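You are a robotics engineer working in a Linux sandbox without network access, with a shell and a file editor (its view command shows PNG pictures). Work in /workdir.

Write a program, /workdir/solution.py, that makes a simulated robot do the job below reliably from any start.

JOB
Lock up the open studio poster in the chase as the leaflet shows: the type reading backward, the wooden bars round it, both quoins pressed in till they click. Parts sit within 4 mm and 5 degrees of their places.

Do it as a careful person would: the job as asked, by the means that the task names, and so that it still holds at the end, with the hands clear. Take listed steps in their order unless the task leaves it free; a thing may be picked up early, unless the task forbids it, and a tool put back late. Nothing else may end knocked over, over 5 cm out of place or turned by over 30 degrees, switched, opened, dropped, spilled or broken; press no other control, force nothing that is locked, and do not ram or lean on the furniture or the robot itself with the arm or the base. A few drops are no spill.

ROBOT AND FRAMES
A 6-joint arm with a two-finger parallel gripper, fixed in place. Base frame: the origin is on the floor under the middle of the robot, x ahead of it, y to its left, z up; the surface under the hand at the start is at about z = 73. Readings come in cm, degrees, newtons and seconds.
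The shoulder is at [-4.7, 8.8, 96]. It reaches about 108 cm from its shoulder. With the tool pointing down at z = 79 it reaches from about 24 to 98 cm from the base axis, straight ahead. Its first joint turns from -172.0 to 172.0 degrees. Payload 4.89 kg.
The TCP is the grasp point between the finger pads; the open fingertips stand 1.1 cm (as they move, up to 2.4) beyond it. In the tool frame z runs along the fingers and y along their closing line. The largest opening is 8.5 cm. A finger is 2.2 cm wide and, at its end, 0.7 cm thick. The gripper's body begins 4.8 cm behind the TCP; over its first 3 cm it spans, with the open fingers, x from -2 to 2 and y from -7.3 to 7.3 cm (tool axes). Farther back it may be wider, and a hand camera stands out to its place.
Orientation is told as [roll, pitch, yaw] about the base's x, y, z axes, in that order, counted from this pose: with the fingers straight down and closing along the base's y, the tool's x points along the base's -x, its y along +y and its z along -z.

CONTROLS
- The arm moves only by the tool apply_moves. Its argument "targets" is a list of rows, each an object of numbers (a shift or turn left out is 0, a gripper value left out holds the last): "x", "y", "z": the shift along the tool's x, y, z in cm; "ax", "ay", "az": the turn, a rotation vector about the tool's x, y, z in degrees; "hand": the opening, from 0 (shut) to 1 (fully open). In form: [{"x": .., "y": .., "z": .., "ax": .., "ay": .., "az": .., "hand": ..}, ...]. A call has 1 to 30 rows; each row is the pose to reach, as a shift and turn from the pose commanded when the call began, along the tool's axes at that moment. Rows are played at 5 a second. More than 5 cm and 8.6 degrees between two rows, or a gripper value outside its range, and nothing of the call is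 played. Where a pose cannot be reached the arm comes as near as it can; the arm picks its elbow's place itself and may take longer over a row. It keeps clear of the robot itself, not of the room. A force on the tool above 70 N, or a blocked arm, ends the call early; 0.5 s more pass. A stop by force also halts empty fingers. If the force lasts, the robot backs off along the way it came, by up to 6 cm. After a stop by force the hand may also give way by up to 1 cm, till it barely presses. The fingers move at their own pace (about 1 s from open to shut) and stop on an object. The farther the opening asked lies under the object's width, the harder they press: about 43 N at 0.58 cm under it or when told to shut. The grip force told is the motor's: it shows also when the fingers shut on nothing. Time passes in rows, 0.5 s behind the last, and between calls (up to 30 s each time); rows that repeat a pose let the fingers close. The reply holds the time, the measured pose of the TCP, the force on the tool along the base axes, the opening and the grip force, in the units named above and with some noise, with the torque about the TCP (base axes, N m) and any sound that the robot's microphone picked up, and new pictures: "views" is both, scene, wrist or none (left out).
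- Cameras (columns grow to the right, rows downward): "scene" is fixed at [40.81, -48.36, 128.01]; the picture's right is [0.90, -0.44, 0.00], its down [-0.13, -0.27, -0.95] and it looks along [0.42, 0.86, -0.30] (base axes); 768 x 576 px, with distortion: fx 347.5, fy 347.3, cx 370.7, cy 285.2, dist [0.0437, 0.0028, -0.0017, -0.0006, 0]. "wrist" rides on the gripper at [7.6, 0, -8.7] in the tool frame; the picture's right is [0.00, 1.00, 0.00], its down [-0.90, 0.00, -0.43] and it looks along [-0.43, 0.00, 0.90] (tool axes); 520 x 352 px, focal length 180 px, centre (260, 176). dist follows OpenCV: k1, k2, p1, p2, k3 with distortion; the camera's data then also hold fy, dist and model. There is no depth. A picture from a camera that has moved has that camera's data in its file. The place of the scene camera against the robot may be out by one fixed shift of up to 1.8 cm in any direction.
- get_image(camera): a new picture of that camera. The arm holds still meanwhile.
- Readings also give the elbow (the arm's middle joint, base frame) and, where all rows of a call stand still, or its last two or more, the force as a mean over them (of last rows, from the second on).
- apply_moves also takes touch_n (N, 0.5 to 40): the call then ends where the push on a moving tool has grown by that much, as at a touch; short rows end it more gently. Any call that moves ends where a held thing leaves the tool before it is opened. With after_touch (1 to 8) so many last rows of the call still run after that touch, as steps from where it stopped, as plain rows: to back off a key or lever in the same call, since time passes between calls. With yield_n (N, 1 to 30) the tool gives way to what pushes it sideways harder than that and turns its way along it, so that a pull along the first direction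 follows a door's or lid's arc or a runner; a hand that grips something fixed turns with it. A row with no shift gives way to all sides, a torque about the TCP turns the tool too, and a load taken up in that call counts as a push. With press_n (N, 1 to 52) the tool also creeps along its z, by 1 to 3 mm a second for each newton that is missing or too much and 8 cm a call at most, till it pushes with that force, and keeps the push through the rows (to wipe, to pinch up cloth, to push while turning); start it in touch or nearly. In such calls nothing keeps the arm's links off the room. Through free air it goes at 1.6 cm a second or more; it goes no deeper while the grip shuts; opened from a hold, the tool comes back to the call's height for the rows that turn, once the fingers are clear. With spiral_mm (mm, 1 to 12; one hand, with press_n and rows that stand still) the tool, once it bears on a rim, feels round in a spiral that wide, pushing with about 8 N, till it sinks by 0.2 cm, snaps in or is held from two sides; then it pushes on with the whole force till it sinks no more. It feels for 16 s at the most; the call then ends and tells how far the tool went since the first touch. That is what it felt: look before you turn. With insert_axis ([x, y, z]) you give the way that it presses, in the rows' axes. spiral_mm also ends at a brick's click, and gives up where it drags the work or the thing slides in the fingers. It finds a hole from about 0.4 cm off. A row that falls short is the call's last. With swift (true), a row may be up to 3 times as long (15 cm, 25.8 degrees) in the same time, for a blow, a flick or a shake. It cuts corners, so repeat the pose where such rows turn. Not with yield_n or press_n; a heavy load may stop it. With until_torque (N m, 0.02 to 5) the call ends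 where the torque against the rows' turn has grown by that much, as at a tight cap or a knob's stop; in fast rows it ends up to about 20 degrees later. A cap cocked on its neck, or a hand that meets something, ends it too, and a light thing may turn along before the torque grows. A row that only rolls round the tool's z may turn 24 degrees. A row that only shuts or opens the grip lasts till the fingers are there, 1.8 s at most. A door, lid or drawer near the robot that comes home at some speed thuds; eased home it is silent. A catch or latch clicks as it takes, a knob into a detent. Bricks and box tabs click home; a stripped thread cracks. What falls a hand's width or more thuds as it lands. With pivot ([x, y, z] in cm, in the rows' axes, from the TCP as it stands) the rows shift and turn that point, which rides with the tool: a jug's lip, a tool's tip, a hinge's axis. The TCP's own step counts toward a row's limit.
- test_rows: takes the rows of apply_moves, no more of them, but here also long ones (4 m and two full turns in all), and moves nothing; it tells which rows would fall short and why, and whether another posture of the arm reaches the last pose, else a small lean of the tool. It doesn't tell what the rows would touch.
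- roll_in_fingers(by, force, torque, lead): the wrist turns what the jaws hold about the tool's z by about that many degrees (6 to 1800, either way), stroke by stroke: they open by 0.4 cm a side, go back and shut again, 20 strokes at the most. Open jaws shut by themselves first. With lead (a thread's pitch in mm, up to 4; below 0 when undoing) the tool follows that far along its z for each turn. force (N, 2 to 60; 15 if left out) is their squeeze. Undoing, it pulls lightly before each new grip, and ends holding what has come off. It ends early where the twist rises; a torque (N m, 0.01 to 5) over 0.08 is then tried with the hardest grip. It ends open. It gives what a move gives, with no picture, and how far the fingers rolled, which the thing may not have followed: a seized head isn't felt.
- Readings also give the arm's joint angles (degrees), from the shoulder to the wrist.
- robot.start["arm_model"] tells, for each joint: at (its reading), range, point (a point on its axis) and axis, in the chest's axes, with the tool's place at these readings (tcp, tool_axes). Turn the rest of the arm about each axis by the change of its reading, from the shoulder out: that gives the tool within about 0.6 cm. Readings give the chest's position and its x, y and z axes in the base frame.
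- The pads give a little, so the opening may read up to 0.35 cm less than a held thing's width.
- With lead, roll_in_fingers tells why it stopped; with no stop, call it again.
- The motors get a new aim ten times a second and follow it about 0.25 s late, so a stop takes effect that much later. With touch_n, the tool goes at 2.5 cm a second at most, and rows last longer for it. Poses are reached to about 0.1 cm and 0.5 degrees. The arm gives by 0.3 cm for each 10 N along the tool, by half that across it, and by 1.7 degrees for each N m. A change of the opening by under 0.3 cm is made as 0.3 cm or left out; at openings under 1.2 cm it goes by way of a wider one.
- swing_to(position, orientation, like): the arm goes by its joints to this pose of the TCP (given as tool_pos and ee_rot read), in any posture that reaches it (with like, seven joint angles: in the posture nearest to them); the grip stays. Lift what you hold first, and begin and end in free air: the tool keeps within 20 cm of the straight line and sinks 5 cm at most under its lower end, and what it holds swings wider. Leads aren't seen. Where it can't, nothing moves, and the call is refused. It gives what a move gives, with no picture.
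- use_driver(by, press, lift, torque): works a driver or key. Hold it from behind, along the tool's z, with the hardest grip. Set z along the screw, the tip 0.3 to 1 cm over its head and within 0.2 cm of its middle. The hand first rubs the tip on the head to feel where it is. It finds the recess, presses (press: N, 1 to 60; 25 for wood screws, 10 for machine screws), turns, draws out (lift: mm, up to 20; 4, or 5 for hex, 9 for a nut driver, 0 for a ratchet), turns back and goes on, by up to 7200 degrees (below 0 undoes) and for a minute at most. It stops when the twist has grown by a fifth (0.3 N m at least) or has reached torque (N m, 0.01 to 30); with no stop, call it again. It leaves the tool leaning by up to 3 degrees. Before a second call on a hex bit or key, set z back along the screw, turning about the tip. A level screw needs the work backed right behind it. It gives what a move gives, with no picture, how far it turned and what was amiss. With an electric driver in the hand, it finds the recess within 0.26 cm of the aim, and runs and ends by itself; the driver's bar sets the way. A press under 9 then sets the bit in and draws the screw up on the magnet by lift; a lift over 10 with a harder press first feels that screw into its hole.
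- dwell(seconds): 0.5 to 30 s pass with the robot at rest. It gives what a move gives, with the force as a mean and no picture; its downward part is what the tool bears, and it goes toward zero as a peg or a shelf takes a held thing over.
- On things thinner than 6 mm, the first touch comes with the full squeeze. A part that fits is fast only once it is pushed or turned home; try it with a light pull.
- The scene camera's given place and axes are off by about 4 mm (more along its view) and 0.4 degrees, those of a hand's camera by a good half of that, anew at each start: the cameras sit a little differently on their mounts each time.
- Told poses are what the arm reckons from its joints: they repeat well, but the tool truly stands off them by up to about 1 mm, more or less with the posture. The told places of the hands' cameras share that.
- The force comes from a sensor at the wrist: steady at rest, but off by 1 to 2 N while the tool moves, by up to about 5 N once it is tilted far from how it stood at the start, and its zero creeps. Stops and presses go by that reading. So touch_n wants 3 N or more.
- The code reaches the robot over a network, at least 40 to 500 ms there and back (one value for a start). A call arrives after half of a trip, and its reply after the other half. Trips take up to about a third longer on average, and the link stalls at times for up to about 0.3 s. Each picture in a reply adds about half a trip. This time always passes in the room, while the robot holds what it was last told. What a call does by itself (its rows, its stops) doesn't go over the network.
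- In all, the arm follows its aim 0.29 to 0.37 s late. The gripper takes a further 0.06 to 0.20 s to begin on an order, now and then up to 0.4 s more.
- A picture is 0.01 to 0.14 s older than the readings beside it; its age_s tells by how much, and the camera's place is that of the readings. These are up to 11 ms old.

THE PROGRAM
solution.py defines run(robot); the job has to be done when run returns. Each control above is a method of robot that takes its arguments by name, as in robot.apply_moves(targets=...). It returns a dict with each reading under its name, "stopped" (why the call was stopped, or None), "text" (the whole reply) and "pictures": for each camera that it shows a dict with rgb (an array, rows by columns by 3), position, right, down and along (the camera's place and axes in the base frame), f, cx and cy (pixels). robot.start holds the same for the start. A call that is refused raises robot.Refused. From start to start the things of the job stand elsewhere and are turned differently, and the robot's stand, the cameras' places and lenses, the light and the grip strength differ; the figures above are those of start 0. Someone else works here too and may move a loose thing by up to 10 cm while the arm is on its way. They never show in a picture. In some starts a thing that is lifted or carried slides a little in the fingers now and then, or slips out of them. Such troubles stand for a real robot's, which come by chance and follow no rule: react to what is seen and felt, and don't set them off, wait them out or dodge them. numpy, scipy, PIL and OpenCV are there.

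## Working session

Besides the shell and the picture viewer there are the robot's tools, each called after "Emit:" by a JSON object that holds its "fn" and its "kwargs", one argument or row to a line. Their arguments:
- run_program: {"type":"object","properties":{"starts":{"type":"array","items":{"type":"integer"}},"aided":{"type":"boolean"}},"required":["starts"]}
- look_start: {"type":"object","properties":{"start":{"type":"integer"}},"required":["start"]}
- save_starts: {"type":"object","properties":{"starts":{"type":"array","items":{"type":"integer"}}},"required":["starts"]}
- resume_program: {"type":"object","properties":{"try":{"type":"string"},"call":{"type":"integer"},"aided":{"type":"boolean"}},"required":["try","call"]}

Start 0 reads:
time_s: 0.0
tool_pos: [27.5, 47.26, 102.97]
ee_rot: [0.1, -0.1, 0.1]
force: [0.0, 0.0, 0.0]
wrist_torque: [0.0, 0.0, 0.0]
gripper_width: 8.51
grasp_force: 0.0
joint angles: [50.6, 3.5, 0.0, 103.2, 106.8, 90.0, 50.5]
elbow: [7.09, 2.41, 138.39]
chest position: [0.02, -0.0, 95.99]
chest axes: [[1.0, 0.0004, 0.0], [-0.0004, 1.0, 0.0], [0.0, 0.0, 1.0]]
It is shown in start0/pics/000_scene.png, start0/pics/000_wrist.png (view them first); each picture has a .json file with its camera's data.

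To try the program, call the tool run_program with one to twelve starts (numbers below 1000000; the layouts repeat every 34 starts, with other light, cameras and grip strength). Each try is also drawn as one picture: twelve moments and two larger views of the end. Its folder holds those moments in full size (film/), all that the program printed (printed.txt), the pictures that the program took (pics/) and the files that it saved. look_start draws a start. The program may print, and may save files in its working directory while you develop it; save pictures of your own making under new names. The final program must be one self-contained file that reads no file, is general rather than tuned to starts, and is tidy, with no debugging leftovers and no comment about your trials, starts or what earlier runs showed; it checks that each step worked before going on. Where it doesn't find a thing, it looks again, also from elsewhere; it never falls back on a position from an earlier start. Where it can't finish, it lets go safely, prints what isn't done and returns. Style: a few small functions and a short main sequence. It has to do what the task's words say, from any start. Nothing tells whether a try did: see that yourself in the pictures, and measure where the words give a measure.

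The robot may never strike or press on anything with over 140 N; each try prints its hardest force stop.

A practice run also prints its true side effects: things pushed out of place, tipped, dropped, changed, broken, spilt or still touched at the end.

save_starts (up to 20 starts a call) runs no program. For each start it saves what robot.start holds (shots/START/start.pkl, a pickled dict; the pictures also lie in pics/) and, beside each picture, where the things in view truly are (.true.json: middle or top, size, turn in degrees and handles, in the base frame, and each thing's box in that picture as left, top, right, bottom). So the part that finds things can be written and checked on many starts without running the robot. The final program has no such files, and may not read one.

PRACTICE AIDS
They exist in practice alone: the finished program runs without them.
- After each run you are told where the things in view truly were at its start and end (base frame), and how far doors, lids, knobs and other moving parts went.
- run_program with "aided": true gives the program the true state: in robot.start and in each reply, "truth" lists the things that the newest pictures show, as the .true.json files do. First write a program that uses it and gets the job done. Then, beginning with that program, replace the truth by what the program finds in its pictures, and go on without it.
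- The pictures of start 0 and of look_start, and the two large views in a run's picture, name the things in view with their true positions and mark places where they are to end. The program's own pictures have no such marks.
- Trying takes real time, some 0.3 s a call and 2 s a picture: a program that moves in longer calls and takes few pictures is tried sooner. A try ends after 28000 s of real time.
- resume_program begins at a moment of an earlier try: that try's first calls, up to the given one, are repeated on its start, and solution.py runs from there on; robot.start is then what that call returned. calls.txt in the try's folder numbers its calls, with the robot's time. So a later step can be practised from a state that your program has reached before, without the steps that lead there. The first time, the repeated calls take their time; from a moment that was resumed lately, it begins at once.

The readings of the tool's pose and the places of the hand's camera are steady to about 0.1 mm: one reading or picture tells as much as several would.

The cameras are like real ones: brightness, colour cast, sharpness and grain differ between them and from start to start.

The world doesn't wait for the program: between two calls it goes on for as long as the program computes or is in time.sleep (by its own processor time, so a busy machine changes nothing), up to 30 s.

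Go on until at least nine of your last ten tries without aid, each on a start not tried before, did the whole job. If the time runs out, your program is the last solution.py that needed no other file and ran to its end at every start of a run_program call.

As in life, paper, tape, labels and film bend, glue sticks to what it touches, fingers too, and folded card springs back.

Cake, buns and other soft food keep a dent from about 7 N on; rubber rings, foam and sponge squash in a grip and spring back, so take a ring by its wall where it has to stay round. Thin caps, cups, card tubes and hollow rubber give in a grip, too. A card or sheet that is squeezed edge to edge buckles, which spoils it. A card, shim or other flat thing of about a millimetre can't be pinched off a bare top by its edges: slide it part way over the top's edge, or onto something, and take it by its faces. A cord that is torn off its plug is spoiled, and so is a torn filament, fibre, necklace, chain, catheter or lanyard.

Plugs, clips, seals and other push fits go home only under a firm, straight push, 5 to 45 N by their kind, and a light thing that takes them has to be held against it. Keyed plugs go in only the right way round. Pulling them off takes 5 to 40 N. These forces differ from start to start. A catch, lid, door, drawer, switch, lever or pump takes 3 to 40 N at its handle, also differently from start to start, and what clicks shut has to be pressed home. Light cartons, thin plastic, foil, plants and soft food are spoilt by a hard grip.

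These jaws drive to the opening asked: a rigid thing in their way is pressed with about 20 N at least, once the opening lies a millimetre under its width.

```bash
cd /workdir; ls -laR . | head -50; cat start0/pics/*.json; nproc; python3 -V
```

```text
.:
total 16
drwxr-xr-x  4 agent agent 4096 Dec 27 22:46 .
drwxr-xr-x 22 root  root  4096 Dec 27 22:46 ..
drwxr-xr-x  2 agent agent 4096 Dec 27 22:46 pics
drwxr-xr-x  3 agent agent 4096 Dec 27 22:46 start0

./pics:
total 8
drwxr-xr-x 2 agent agent 4096 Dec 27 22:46 .
drwxr-xr-x 4 agent agent 4096 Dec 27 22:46 ..

./start0:
total 12
drwxr-xr-x 3 agent agent 4096 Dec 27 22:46 .
drwxr-xr-x 4 agent agent 4096 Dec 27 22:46 ..
drwxr-xr-x 2 agent agent 4096 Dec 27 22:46 pics

./start0/pics:
total 832
drwxr-xr-x 2 agent agent   4096 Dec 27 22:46 .
drwxr-xr-x 3 agent agent   4096 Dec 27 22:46 ..
-rw-r--r-- 1 agent agent    274 Jan  1  1970 000_scene.json
-rw-r--r-- 1 agent agent 555060 Jan  1  1970 000_scene.png
-rw-r--r-- 1 agent agent    192 Jan  1  1970 000_wrist.json
-rw-r--r-- 1 agent agent 276941 Jan  1  1970 000_wrist.png
{"position": [40.81, -48.36, 128.01], "right": [0.8967, -0.4427, 0.0], "down": [-0.1332, -0.2699, -0.9536], "along": [0.4222, 0.8551, -0.301], "f": 347.5, "cx": 370.7, "cy": 285.2, "fy": 347.3, "dist": [0.0437, 0.0028, -0.0017, -0.0006, 0], "model": "radial", "age_s": 0.03}{"position": [19.85, 47.35, 111.6], "right": [-0.0003, 1.0, 0.0028], "down": [0.9026, -0.001, 0.4305], "along": [0.4305, 0.0027, -0.9026], "f": 180.5, "cx": 260.0, "cy": 176.0, "age_s": 0.022}2
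Python 3.13.15
```

View /workdir/start0/pics/000_scene.png

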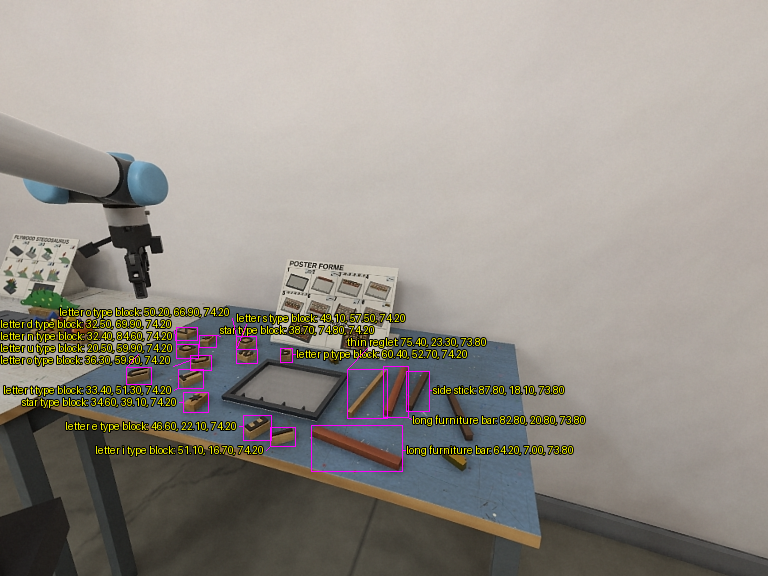

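View /workdir/start0/pics/000_wrist.png

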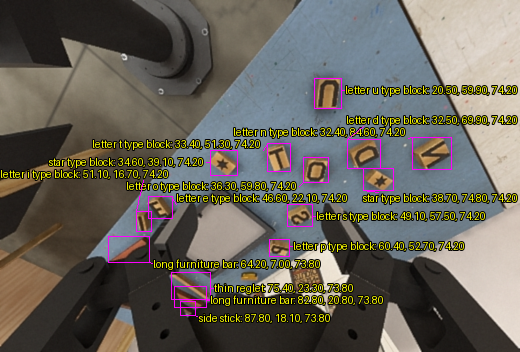

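Emit:
{"fn": "save_starts", "kwargs": {
  "starts": [0,1,2,3,4,5,6,7,8,9,10,11,12,13,14,15,16,17,18,19]
}}

```text
shots/0: start.pkl, pics/000_scene.true.json, pics/000_wrist.true.json
shots/1: start.pkl, pics/000_scene.true.json, pics/000_wrist.true.json
shots/2: start.pkl, pics/000_scene.true.json, pics/000_wrist.true.json
shots/3: start.pkl, pics/000_scene.true.json, pics/000_wrist.true.json
shots/4: start.pkl, pics/000_scene.true.json, pics/000_wrist.true.json
shots/5: start.pkl, pics/000_scene.true.json, pics/000_wrist.true.json
shots/6: start.pkl, pics/000_scene.true.json, pics/000_wrist.true.json
shots/7: start.pkl, pics/000_scene.true.json, pics/000_wrist.true.json
shots/8: start.pkl, pics/000_scene.true.json, pics/000_wrist.true.json
shots/9: start.pkl, pics/000_scene.true.json, pics/000_wrist.true.json
shots/10: start.pkl, pics/000_scene.true.json, pics/000_wrist.true.json
shots/11: start.pkl, pics/000_scene.true.json, pics/000_wrist.true.json
shots/12: start.pkl, pics/000_scene.true.json, pics/000_wrist.true.json
shots/13: start.pkl, pics/000_scene.true.json, pics/000_wrist.true.json
shots/14: start.pkl, pics/000_scene.true.json, pics/000_wrist.true.json
shots/15: start.pkl, pics/000_scene.true.json, pics/000_wrist.true.json
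shots/16: start.pkl, pics/000_scene.true.json, pics/000_wrist.true.json
shots/17: start.pkl, pics/000_scene.true.json, pics/000_wrist.true.json
shots/18: start.pkl, pics/000_scene.true.json, pics/000_wrist.true.json
shots/19: start.pkl, pics/000_scene.true.json, pics/000_wrist.true.json
```

Emit:
{"fn": "look_start", "kwargs": {
  "start": 1
}}

```text
time_s: 0.0
tool_pos: [16.04, 49.51, 102.25]
ee_rot: [0.0, 0.0, 0.0]
force: [0.0, 0.0, 0.0]
wrist_torque: [0.0, 0.0, 0.0]
gripper_width: 8.51
grasp_force: 0.0
joint angles: [63.2, 1.9, 0.0, 106.0, 107.9, 90.0, 63.1]
elbow: [6.0, 1.61, 138.5]
chest position: [-0.0, 0.0, 95.99]
chest axes: [[1.0, 0.0, 0.0], [0.0, 1.0, 0.0], [0.0, 0.0, 1.0]]
pictures: runs/002_start1/pics/000_scene.png, runs/002_start1/pics/000_wrist.png
```

```bash
cd /workdir; ls -R runs shots/0; cat shots/0/pics/000_scene.true.json; echo; cat shots/0/pics/000_wrist.true.json; python3 -c "
import pickle
d=pickle.load(open('shots/0/start.pkl','rb'))
for k,v in d.items():
    if k!='pictures': print(k,v)
for c,p in d['pictures'].items():
    print(c,{k:(v if k!='rgb' else v.shape) for k,v in p.items()})
"
```

```text
runs:
002_start1

runs/002_start1:
pics

runs/002_start1/pics:
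000_scene.json
000_scene.png
000_wrist.json
000_wrist.png

shots/0:
pics
start.pkl

shots/0/pics:
000_scene.json
000_scene.png
000_scene.true.json
000_wrist.json
000_wrist.png
000_wrist.true.json
{"time_s": 0.0, "things": [{"name": "long furniture bar", "centre": [64.2, 7.0, 73.8], "size": [20.8, 2.0, 1.6], "yaw": 127.0, "tilt": 0, "foot_top_z": [73.0, 74.6], "box": [311, 425, 402, 471]}, {"name": "star type block", "centre": [34.6, 39.1, 74.2], "size": [3.0, 5.0, 2.3], "yaw": -41.0, "tilt": 0, "foot_top_z": [73.0, 75.3], "box": [183, 392, 208, 412]}, {"name": "letter o type block", "centre": [36.3, 59.8, 74.2], "size": [4.2, 5.0, 2.3], "yaw": -94.0, "tilt": 0, "foot_top_z": [73.0, 75.3], "box": [190, 355, 211, 370]}, {"name": "letter p type block", "centre": [60.4, 52.7, 74.2], "size": [3.2, 5.0, 2.3], "yaw": 162.0, "tilt": 0, "foot_top_z": [73.0, 75.3], "box": [280, 348, 292, 362]}, {"name": "letter e type block", "centre": [46.6, 22.1, 74.2], "size": [2.8, 5.0, 2.3], "yaw": -69.0, "tilt": 0, "foot_top_z": [73.0, 75.3], "box": [243, 415, 271, 440]}, {"name": "letter n type block", "centre": [32.4, 84.6, 74.2], "size": [4.6, 5.0, 2.3], "yaw": 41.0, "tilt": 0, "foot_top_z": [73.0, 75.3], "box": [176, 327, 197, 340]}, {"name": "star type block", "centre": [38.7, 74.8, 74.2], "size": [3.0, 5.0, 2.3], "yaw": -29.0, "tilt": 0, "foot_top_z": [73.0, 75.3], "box": [199, 335, 216, 347]}, {"name": "thin reglet", "centre": [75.4, 23.3, 73.8], "size": [20.8, 1.2, 1.6], "yaw": -143.0, "tilt": 0, "foot_top_z": [73.0, 74.6], "box": [347, 369, 387, 418]}, {"name": "letter s type block", "centre": [49.1, 57.5, 74.2], "size": [3.4, 5.0, 2.3], "yaw": 32.0, "tilt": 0, "foot_top_z": [73.0, 75.3], "box": [236, 349, 257, 363]}, {"name": "letter t type block", "centre": [33.4, 51.3, 74.2], "size":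 [3.6, 5.0, 2.3], "yaw": 110.0, "tilt": 0, "foot_top_z": [73.0, 75.3], "box": [178, 369, 203, 388]}, {"name": "letter u type block", "centre": [20.5, 59.9, 74.2], "size": [3.8, 5.0, 2.3], "yaw": -88.0, "tilt": 0, "foot_top_z": [73.0, 75.3], "box": [126, 367, 151, 384]}, {"name": "letter d type block", "centre": [32.5, 69.9, 74.2], "size": [4.0, 5.0, 2.3], "yaw": 32.0, "tilt": 0, "foot_top_z": [73.0, 75.3], "box": [176, 344, 198, 358]}, {"name": "letter i type block", "centre": [51.1, 16.7, 74.2], "size": [1.8, 5.0, 2.3], "yaw": 84.0, "tilt": 0, "foot_top_z": [73.0, 75.3], "box": [270, 427, 295, 446]}, {"name": "letter o type block", "centre": [50.2, 66.9, 74.2], "size": [4.2, 5.0, 2.3], "yaw": -154.0, "tilt": 0, "foot_top_z": [73.0, 75.3], "box": [236, 336, 256, 349]}, {"name": "long furniture bar", "centre": [82.8, 20.8, 73.8], "size": [20.8, 2.0, 1.6], "yaw": 47.0, "tilt": 0, "foot_top_z": [73.0, 74.6], "box": [383, 366, 408, 417]}, {"name": "side stick", "centre": [87.8, 18.1, 73.8], "size": [16.8, 1.6, 1.6], "yaw": 40.0, "tilt": 0, "foot_top_z": [73.0, 74.6], "box": [406, 371, 429, 411]}]}
{"time_s": 0.0, "things": [{"name": "long furniture bar", "centre": [64.2, 7.0, 73.8], "size": [20.8, 2.0, 1.6], "yaw": 127.0, "tilt": 0, "foot_top_z": [73.0, 74.6], "box": [108, 236, 149, 262]}, {"name": "star type block", "centre": [34.6, 39.1, 74.2], "size": [3.0, 5.0, 2.3], "yaw": -41.0, "tilt": 0, "foot_top_z": [73.0, 75.3], "box": [210, 150, 237, 175]}, {"name": "letter o type block", "centre": [36.3, 59.8, 74.2], "size": [4.2, 5.0, 2.3], "yaw": -94.0, "tilt": 0, "foot_top_z": [73.0, 75.3], "box": [303, 157, 328, 182]}, {"name": "letter p type block", "centre": [60.4, 52.7, 74.2], "size": [3.2, 5.0, 2.3], "yaw": 162.0, "tilt": 0, "foot_top_z": [73.0, 75.3], "box": [269, 239,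 289, 256]}, {"name": "letter e type block", "centre": [46.6, 22.1, 74.2], "size": [2.8, 5.0, 2.3], "yaw": -69.0, "tilt": 0, "foot_top_z": [73.0, 75.3], "box": [148, 196, 172, 218]}, {"name": "letter n type block", "centre": [32.4, 84.6, 74.2], "size": [4.6, 5.0, 2.3], "yaw": 41.0, "tilt": 0, "foot_top_z": [73.0, 75.3], "box": [412, 137, 451, 169]}, {"name": "star type block", "centre": [38.7, 74.8, 74.2], "size": [3.0, 5.0, 2.3], "yaw": -29.0, "tilt": 0, "foot_top_z": [73.0, 75.3], "box": [363, 168, 393, 190]}, {"name": "thin reglet", "centre": [75.4, 23.3, 73.8], "size": [20.8, 1.2, 1.6], "yaw": -143.0, "tilt": 0, "foot_top_z": [73.0, 74.6], "box": [171, 272, 210, 299]}, {"name": "letter s type block", "centre": [49.1, 57.5, 74.2], "size": [3.4, 5.0, 2.3], "yaw": 32.0, "tilt": 0, "foot_top_z": [73.0, 75.3], "box": [287, 204, 312, 226]}, {"name": "letter t type block", "centre": [33.4, 51.3, 74.2], "size": [3.6, 5.0, 2.3], "yaw": 110.0, "tilt": 0, "foot_top_z": [73.0, 75.3], "box": [267, 143, 290, 171]}, {"name": "letter u type block", "centre": [20.5, 59.9, 74.2], "size": [3.8, 5.0, 2.3], "yaw": -88.0, "tilt": 0, "foot_top_z": [73.0, 75.3], "box": [314, 78, 341, 108]}, {"name": "letter d type block", "centre": [32.5, 69.9, 74.2], "size": [4.0, 5.0, 2.3], "yaw": 32.0, "tilt": 0, "foot_top_z": [73.0, 75.3], "box": [347, 139, 380, 168]}, {"name": "letter i type block", "centre": [51.1, 16.7, 74.2], "size": [1.8, 5.0, 2.3], "yaw": 84.0, "tilt": 0, "foot_top_z": [73.0, 75.3], "box": [136, 211, 151, 231]}, {"name": "letter o type block", "centre": [50.2, 66.9, 74.2], "size": [4.2, 5.0, 2.3], "yaw": -154.0, "tilt": 0, "foot_top_z": [73.0, 75.3]}, {"name": "long furniture bar", "centre": [82.8, 20.8, 73.8], "size": [20.8, 2.0, 1.6], "yaw": 47.0, "tilt": 0, "foot_top_z": [73.0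, 74.6], "box": [174, 286, 206, 307]}, {"name": "side stick", "centre": [87.8, 18.1, 73.8], "size": [16.8, 1.6, 1.6], "yaw": 40.0, "tilt": 0, "foot_top_z": [73.0, 74.6], "box": [180, 301, 195, 315]}]}stopped None
text time_s: 0.0
tool_pos: [27.5, 47.26, 102.97]
ee_rot: [0.1, -0.1, 0.1]
force: [0.0, 0.0, 0.0]
wrist_torque: [0.0, 0.0, 0.0]
gripper_width: 8.51
grasp_force: 0.0
joint angles: [50.6, 3.5, 0.0, 103.2, 106.8, 90.0, 50.5]
elbow: [7.09, 2.41, 138.39]
chest position: [0.02, -0.0, 95.99]
chest axes: [[1.0, 0.0004, 0.0], [-0.0004, 1.0, 0.0], [0.0, 0.0, 1.0]]
time_s 0.0
tool_pos [27.5, 47.26, 102.97]
ee_rot [0.1, -0.1, 0.1]
force [0.0, 0.0, 0.0]
wrist_torque [0.0, 0.0, 0.0]
gripper_width 8.51
grasp_force 0.0
joint angles [50.6, 3.5, 0.0, 103.2, 106.8, 90.0, 50.5]
elbow [7.09, 2.41, 138.39]
chest position [0.02, -0.0, 95.99]
chest axes [[1.0, 0.0004, 0.0], [-0.0004, 1.0, 0.0], [0.0, 0.0, 1.0]]
arm_model {'at': [50.57, 3.48, 0.0, 103.21, 106.79, 90.01, 50.53], 'range': [[-170.0, 170.0], [-95.0, 112.0], [0.0, 0.0], [2.0, 164.0], [-66.0, 273.0], [-170.0, 170.0], [-175.0, 175.0]], 'point': [[6.0, 0.0, 0.0], [-4.66, 8.76, 0.0], [-4.66, 8.76, 0.0], [7.1, 2.44, 42.42], [30.94, 31.44, 31.17], [21.13, 39.51, 31.17], [27.5, 47.24, 21.19]], 'axis': [[0.0, 0.0, 1.0], [-0.7724, 0.6351, 0.0], [0.0, 0.0, 0.0], [-0.7724, 0.6351, 0.0], [0.7724, -0.6351, 0.0], [-0.6351, -0.7724, -0.002], [0.0014, 0.0014, -1.0]], 'slides': [False, False, False, False, False, False, False], 'tcp': [27.52, 47.27, 6.98], 'tool_axes': [[-1.0, -0.0007, -0.0014], [-0.0007, 1.0, 0.0014], [0.0014, 0.0014, -1.0]]}
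scene {'position': array([ 40.81, -48.36, 128.01]), 'right': array([ 0.8967, -0.4427,  0.    ]), 'down': array([-0.1332, -0.2699, -0.9536]), 'along': array([ 0.4222,  0.8551, -0.301 ]), 'f': 347.5, 'cx': 370.7, 'cy': 285.2, 'fy': 347.3, 'dist': array([ 0.0437,  0.0028, -0.0017, -0.0006,  0.    ]), 'model': 'radial', 'age_s': 0.03, 'rgb': (576, 768, 3)}
wrist {'position': array([ 19.85,  47.35, 111.6 ]), 'right': array([-3.0e-04,  1.0e+00,  2.8e-03]), 'down': array([ 0.9026, -0.001 ,  0.4305]), 'along': array([ 0.4305,  0.0027, -0.9026]), 'f': 180.5, 'cx': 260.0, 'cy': 176.0, 'age_s': 0.022, 'rgb': (352, 520, 3)}
```

View /workdir/runs/002_start1/pics/000_scene.png

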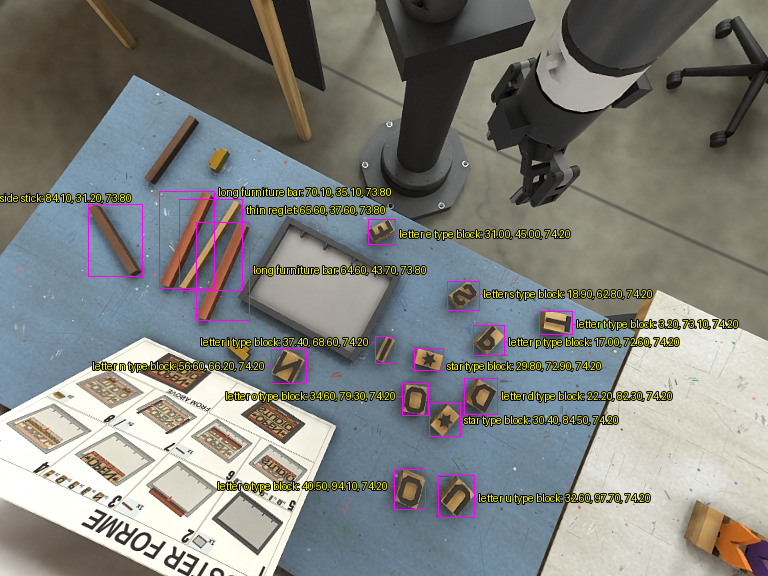

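View /workdir/runs/002_start1/pics/000_wrist.png

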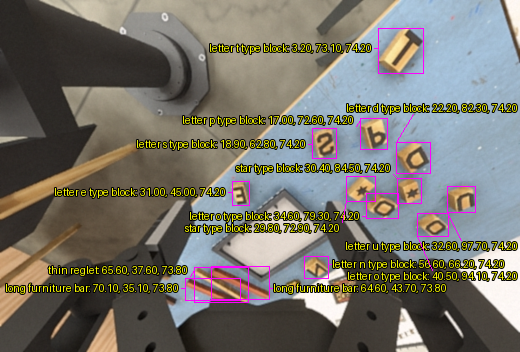

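```bash
cd /workdir; mkdir -p dev; python3 -c "
import pickle,numpy as np,cv2,json
from PIL import Image
ims=[]
for s in range(20):
    d=pickle.load(open(f'shots/{s}/start.pkl','rb'))
    p=d['pictures']['scene']
    print(s,d['tool_pos'],p['position'],p['f'],p['rgb'].shape,d['pictures']['wrist']['f'],d['pictures']['wrist']['rgb'].shape,d['chest position'], len(json.load(open(f'shots/{s}/pics/000_scene.true.json'))['things']))
    im=cv2.resize(p['rgb'],(512,384),interpolation=cv2.INTER_AREA)
    cv2.putText(im,str(s),(5,25),0,1,(255,0,0),2)
    ims.append(im)
for k in range(2):
    sub=ims[k*10:k*10+10]+[ims[0]*0]*2
    Image.fromarray(np.vstack([np.hstack(sub[i*3:i*3+3]) for i in range(4)])).save(f'dev/sheet{k}.png')
"
```

```text
0 [27.5, 47.26, 102.97] [ 40.81 -48.36 128.01] 347.5 (576, 768, 3) 180.5 (352, 520, 3) [0.02, -0.0, 95.99] 16
1 [16.04, 49.51, 102.25] [ 39.92  64.72 142.65] 344.3 (576, 768, 3) 180.5 (352, 520, 3) [-0.0, 0.0, 95.99] 16
2 [1.58, 60.0, 100.79] [ 40.45 -48.33 127.76] 352.3 (576, 768, 3) 180.5 (352, 520, 3) [-0.01, -0.01, 96.0] 16
3 [18.35, 60.64, 107.46] [ 39.59 -48.34 143.71] 334.2 (576, 768, 3) 180.5 (352, 520, 3) [-0.01, -0.01, 96.01] 16
4 [52.85, 22.28, 106.07] [ 22.86  50.3  126.9 ] 247.7 (576, 768, 3) 180.5 (352, 520, 3) [-0.01, -0.01, 96.0] 16
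5 [2.5, 61.31, 103.32] [ 40.48 -63.39 143.61] 367.9 (576, 768, 3) 180.5 (352, 520, 3) [-0.0, -0.01, 96.0] 16
6 [29.73, 32.95, 105.85] [ 39.72 -63.19 144.  ] 314.6 (576, 768, 3) 180.5 (352, 520, 3) [-0.0, -0.01, 96.0] 16
7 [29.01, 48.95, 96.83] [ 22.79 -63.69 143.38] 396.4 (576, 768, 3) 180.5 (352, 520, 3) [-0.02, 0.02, 95.99] 16
8 [18.26, 50.31, 102.76] [ 22.05 -48.11 128.2 ] 318.8 (576, 768, 3) 180.5 (352, 520, 3) [-0.0, 0.01, 96.01] 16
9 [45.47, 34.47, 104.81] [ 22.47 -48.15 128.36] 341.8 (576, 768, 3) 180.5 (352, 520, 3) [-0.02, 0.01, 96.0] 16
10 [52.32, 20.09, 99.99] [  5.89  64.83 142.89] 358.1 (576, 768, 3) 180.5 (352, 520, 3) [0.01, -0.0, 96.0] 16
11 [59.45, -5.95, 105.81] [ 40.83 -48.45 127.77] 361.1 (576, 768, 3) 180.5 (352, 520, 3) [0.01, 0.0, 95.99] 16
12 [51.05, 26.2, 100.74] [  5.88 -48.47 127.78] 365.3 (576, 768, 3) 180.5 (352, 520, 3) [0.0, -0.01, 95.99] 16
13 [52.08, 20.74, 97.27] [ 40.51 -63.78 143.2 ] 296.7 (576, 768, 3) 180.5 (352, 520, 3) [-0.01, 0.0, 96.0] 16
14 [49.02, 26.13, 106.87] [  5.65  50.19 142.74] 319.5 (576, 768, 3) 180.5 (352, 520, 3) [0.01, 0.01, 96.0] 16
15 [27.36, 51.07, 103.3] [ 39.93 -48.5  143.39] 299.4 (576, 768, 3) 180.5 (352, 520, 3) [-0.02, 0.01, 96.0] 16
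16 [36.19, 32.61, 96.9] [ 40.21  64.66 142.71] 298.5 (576, 768, 3) 180.5 (352, 520, 3) [-0.0, 0.0, 95.98] 16
17 [24.79, 47.73, 99.43] [ 40.19 -48.22 127.9 ] 370.6 (576, 768, 3) 180.5 (352, 520, 3) [-0.0, -0.0, 95.99] 16
18 [12.89, -50.67, 107.03] [ 39.76 -64.81 142.69] 247.7 (576, 768, 3) 180.5 (352, 520, 3) [-0.0, -0.0, 96.01] 16
19 [57.28, -2.29, 105.03] [  5.26  63.99 142.97] 247.7 (576, 768, 3) 180.5 (352, 520, 3) [0.01, -0.01, 96.0] 16
```

View /workdir/dev/sheet0.png

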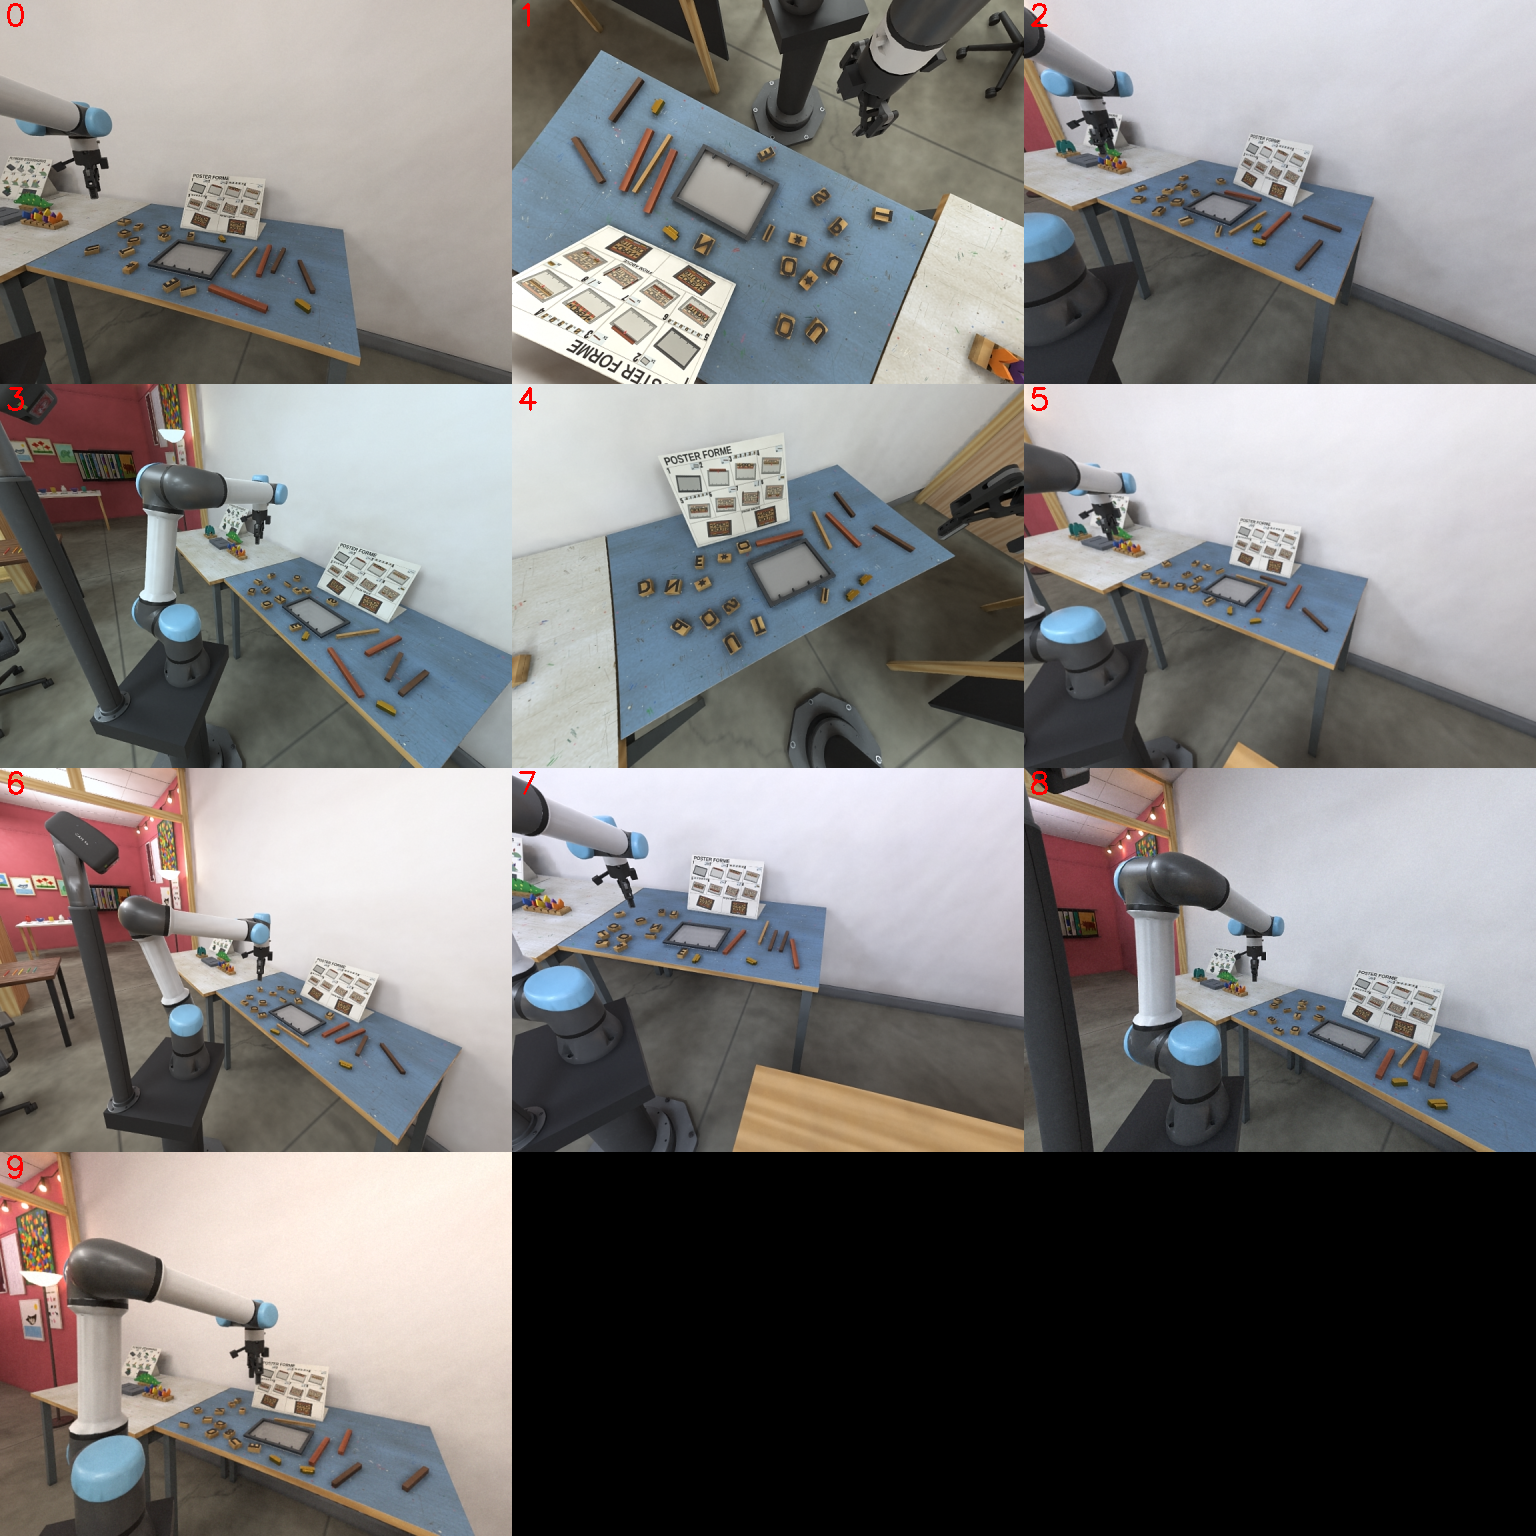

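View /workdir/dev/sheet1.png

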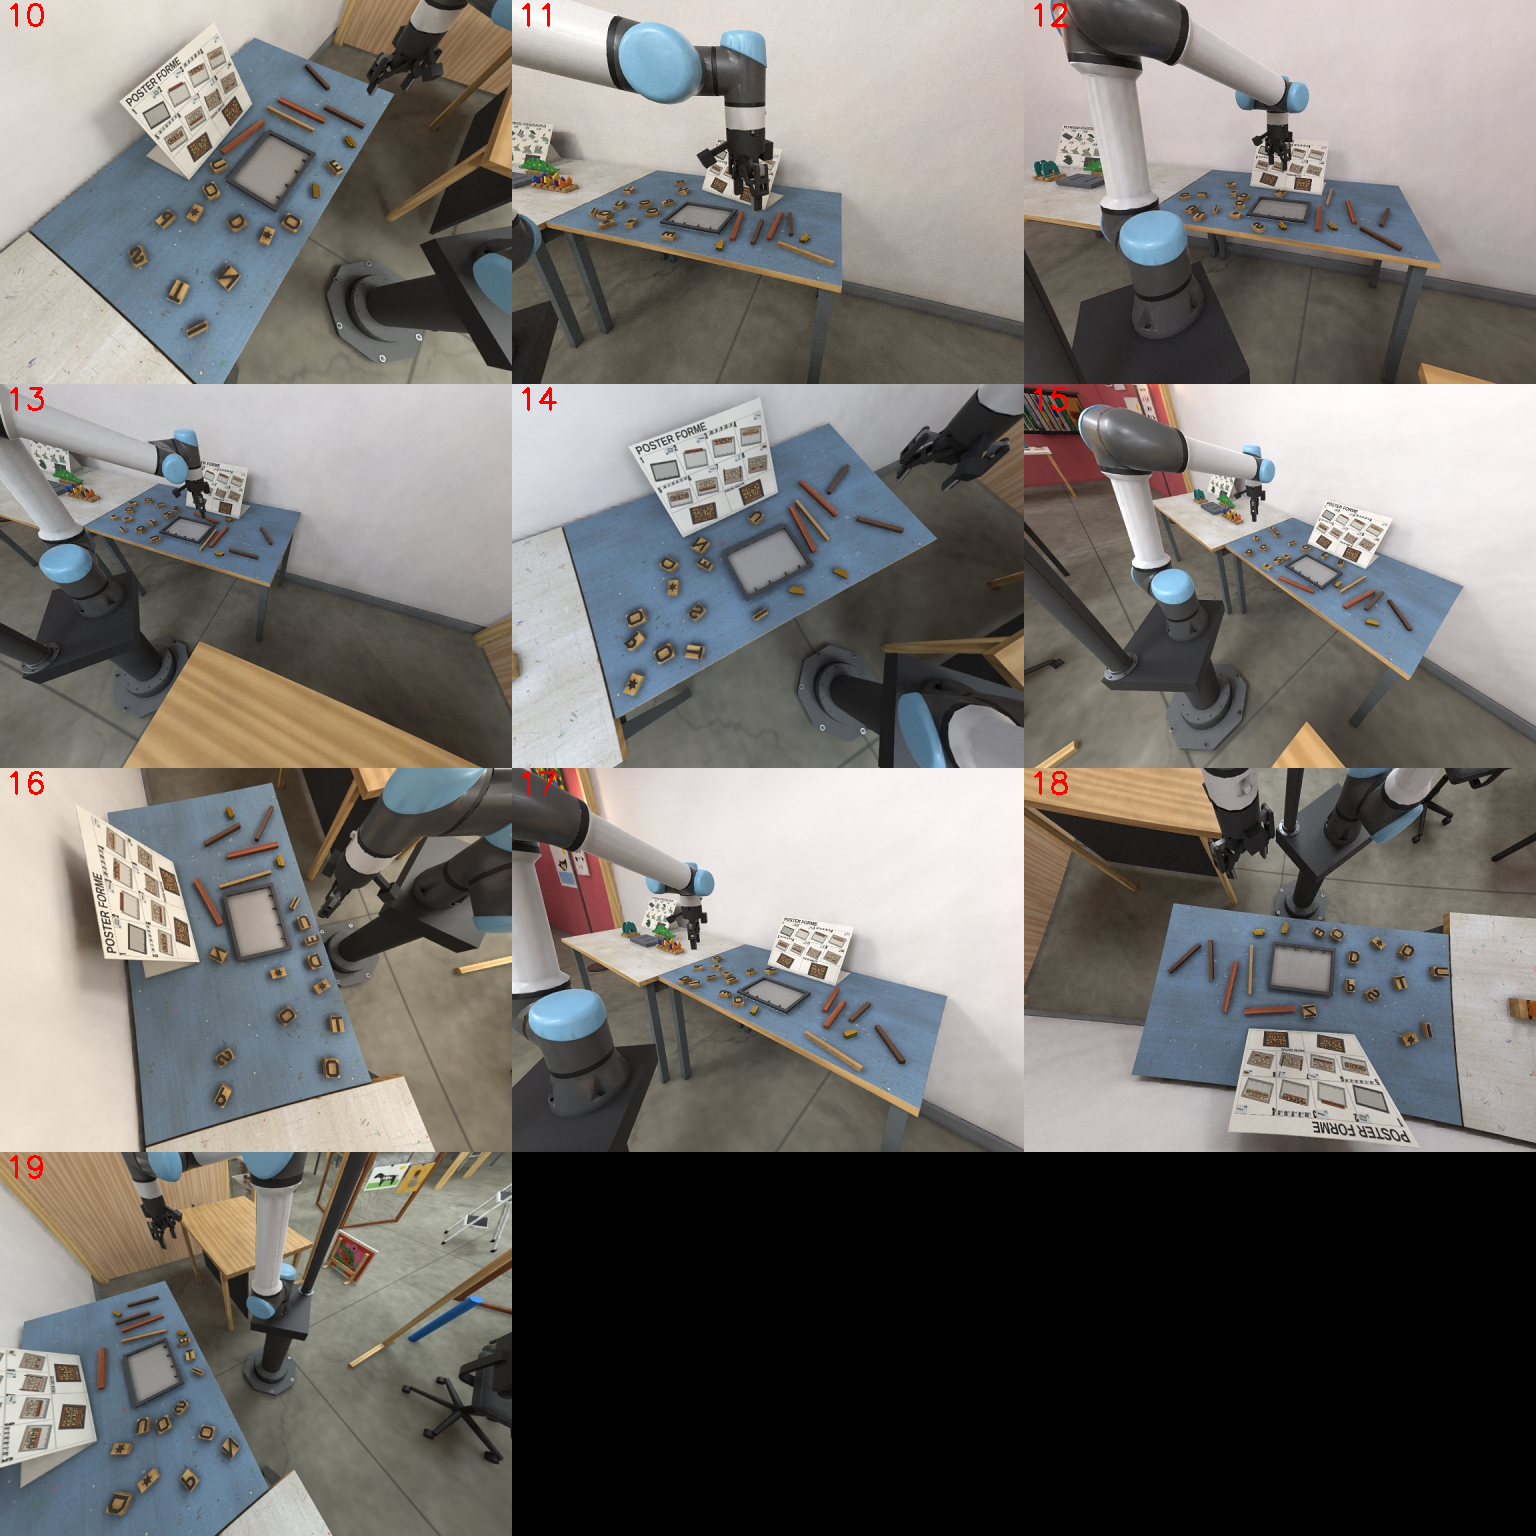

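```bash
cd /workdir; python3 -c "
import pickle,numpy as np,cv2,json
from PIL import Image
for s,box in ((1,(0,330,340,576)),(14,(160,10,420,240)),(4,(210,60,430,260))):
    d=pickle.load(open(f'shots/{s}/start.pkl','rb'))
    im=Image.fromarray(d['pictures']['scene']['rgb']).crop(box)
    im=im.resize((im.width*4,im.height*4),Image.BICUBIC)
    if s==1: im=im.rotate(205,expand=True,resample=Image.BICUBIC)
    im.save(f'dev/leaf{s}.png')
for s in range(20):
    t=json.load(open(f'shots/{s}/pics/000_scene.true.json'))['things']
    c=np.array([x['centre'] for x in t])
    print(s,c.min(0),c.max(0),np.hypot(c[:,0],c[:,1]).min().round(),np.hypot(c[:,0],c[:,1]).max().round(), set(x['name'] for x in t if 'letter' not in x['name']))
"
```

```text
0 [20.5  7.  73.8] [87.8 84.6 74.2] 52.0 91.0 {'thin reglet', 'long furniture bar', 'star type block', 'side stick'}
1 [ 3.2 31.2 73.8] [84.1 97.7 74.2] 55.0 103.0 {'thin reglet', 'long furniture bar', 'star type block', 'side stick'}
2 [ 3.8 24.9 73.8] [81.9 89.4 74.2] 49.0 93.0 {'thin reglet', 'long furniture bar', 'star type block', 'side stick'}
3 [14.2 17.7 73.8] [78.4 85.7 74.2] 55.0 94.0 {'thin reglet', 'long furniture bar', 'star type block', 'side stick'}
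4 [25.3 13.1 73.8] [85.3 95.1 74.2] 62.0 101.0 {'thin reglet', 'long furniture bar', 'star type block', 'side stick'}
5 [ 7.9 31.1 73.8] [81.8 86.4 74.2] 55.0 90.0 {'thin reglet', 'long furniture bar', 'star type block', 'side stick'}
6 [16.9 31.3 73.8] [79.9 87.  74.2] 56.0 96.0 {'thin reglet', 'long furniture bar', 'star type block', 'side stick'}
7 [13.2  9.8 73.8] [85.2 87.6 74.2] 55.0 91.0 {'thin reglet', 'long furniture bar', 'star type block', 'side stick'}
8 [15.4 21.4 73.8] [85.1 92.2 74.2] 59.0 101.0 {'thin reglet', 'long furniture bar', 'star type block', 'side stick'}
9 [17.6  9.  73.8] [94.7 90.6 74.2] 58.0 104.0 {'thin reglet', 'long furniture bar', 'star type block', 'side stick'}
10 [ 6.  16.3 73.8] [74.4 93.6 74.2] 54.0 97.0 {'thin reglet', 'long furniture bar', 'star type block', 'side stick'}
11 [19.5  4.4 73.8] [86.7 90.3 74.2] 58.0 107.0 {'thin reglet', 'long furniture bar', 'star type block', 'side stick'}
12 [23.9 -0.4 73.8] [90.  78.5 74.2] 53.0 97.0 {'thin reglet', 'long furniture bar', 'star type block', 'side stick'}
13 [ 5.4 21.7 73.8] [87.7 90.5 74.2] 50.0 94.0 {'thin reglet', 'long furniture bar', 'star type block', 'side stick'}
14 [-13.   19.2  73.8] [67.9 90.5 74.2] 55.0 92.0 {'thin reglet', 'long furniture bar', 'star type block', 'side stick'}
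15 [21.  23.  73.8] [87.3 95.7 74.2] 57.0 102.0 {'thin reglet', 'long furniture bar', 'star type block', 'side stick'}
16 [ 8.1 13.6 73.8] [84.2 92.7 74.2] 47.0 98.0 {'thin reglet', 'long furniture bar', 'star type block', 'side stick'}
17 [14.6 11.8 73.8] [89.  94.1 74.2] 59.0 98.0 {'thin reglet', 'long furniture bar', 'star type block', 'side stick'}
18 [ 15.5 -78.   73.8] [89.8 -7.4 74.2] 49.0 95.0 {'thin reglet', 'long furniture bar', 'star type block', 'side stick'}
19 [10.5 21.3 73.8] [79.8 85.9 74.2] 53.0 94.0 {'thin reglet', 'long furniture bar', 'star type block', 'side stick'}
```

View /workdir/dev/leaf1.png

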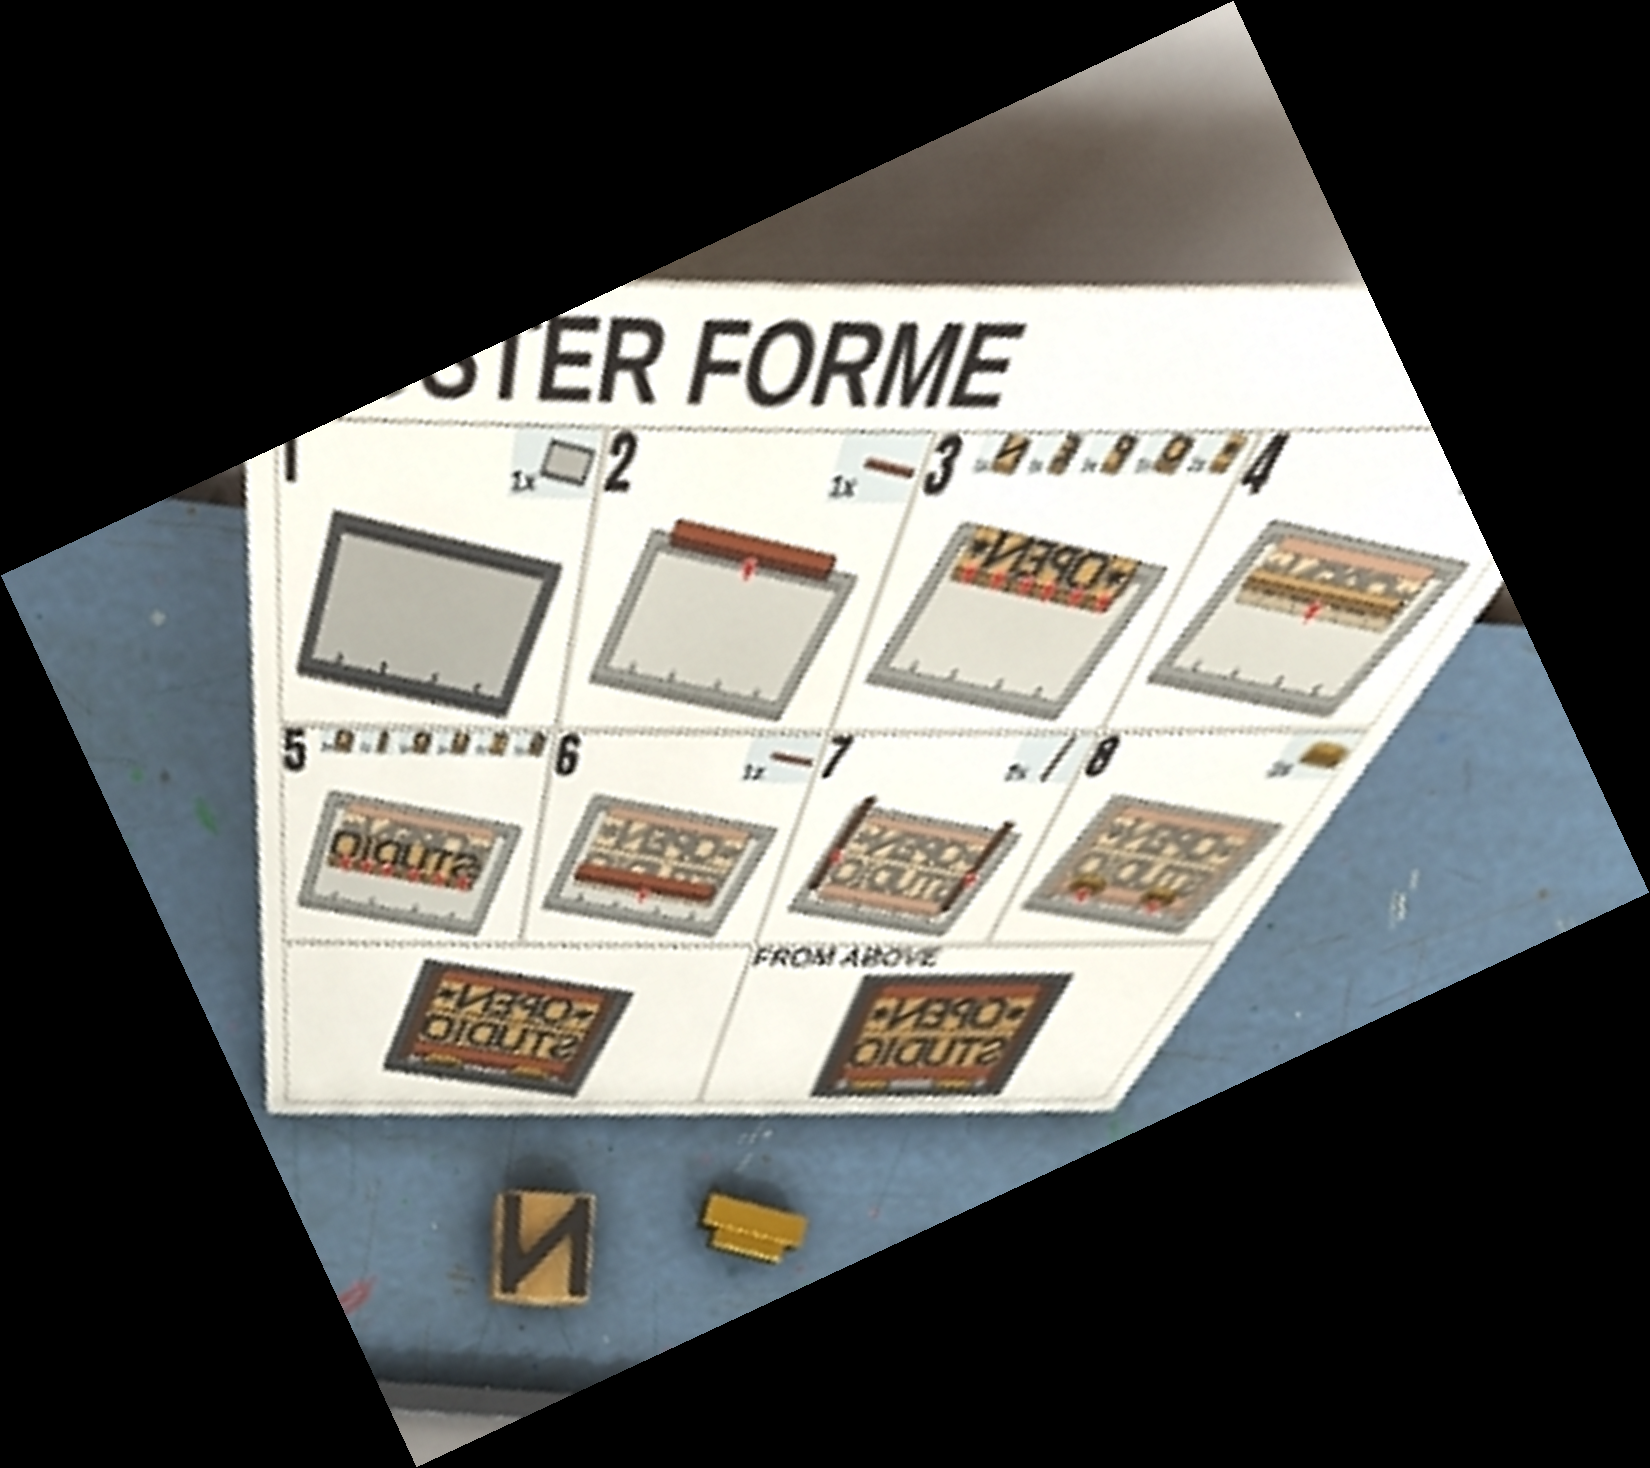

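```bash
cd /workdir; cat > dev/lib.py <<'EOF'
import numpy as np, cv2, json, pickle
from PIL import Image
def project(cam,P):
    P=np.asarray(P,float); d=P-np.asarray(cam['position'])
    z=d@np.asarray(cam['along']); zz=np.where(z>1e-3,z,np.nan)
    x=d@np.asarray(cam['right'])/zz; y=d@np.asarray(cam['down'])/zz
    if cam.get('dist') is not None:
        k1,k2,p1,p2,k3=cam['dist']; r2=x*x+y*y; g=1+k1*r2+k2*r2**2+k3*r2**3
        x,y=x*g+2*p1*x*y+p2*(r2+2*x*x), y*g+p1*(r2+2*y*y)+2*p2*x*y
    return np.stack([cam['f']*x+cam['cx'],cam.get('fy',cam['f'])*y+cam['cy']],-1)
def ortho(cam,c,yaw,w,h,res,z):
    """image up = direction yaw; image right = yaw-90"""
    a=np.radians(yaw); up=np.array([np.cos(a),np.sin(a)]); rt=np.array([np.sin(a),-np.cos(a)])
    u=(np.arange(int(w/res))+.5)*res-w/2; v=h/2-(np.arange(int(h/res))+.5)*res
    U,V=np.meshgrid(u,v); P=np.dstack([c[0]+U*rt[0]+V*up[0],c[1]+U*rt[1]+V*up[1],np.full(U.shape,z)])
    p=np.nan_to_num(project(cam,P),nan=-10).astype(np.float32)
    return cv2.remap(cam['rgb'],p[...,0],p[...,1],cv2.INTER_CUBIC)
def load(path):
    c=json.load(open(path+'.json')); c['rgb']=np.array(Image.open(path+'.png').convert('RGB')); 
    for k in ('position','right','down','along'): c[k]=np.array(c[k])
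    return c
EOF
python3 -c "
import sys; sys.path.insert(0,'dev')
from lib import *
d=pickle.load(open('shots/0/start.pkl','rb'))
im=ortho(d['pictures']['scene'],(55,45),0,120,110,0.12,73)
for x in range(0,110,10):
  for y in range(-10,105,10):
    u=int((60-(y-45))/.12); v=int((55-(x-55))/.12); cv2.circle(im,(u,v),2,(255,0,0),-1); cv2.putText(im,f'{x},{y}',(u+2,v),0,.3,(255,255,0))
Image.fromarray(im).save('dev/o.png')
"
```

```text
(no output)
```

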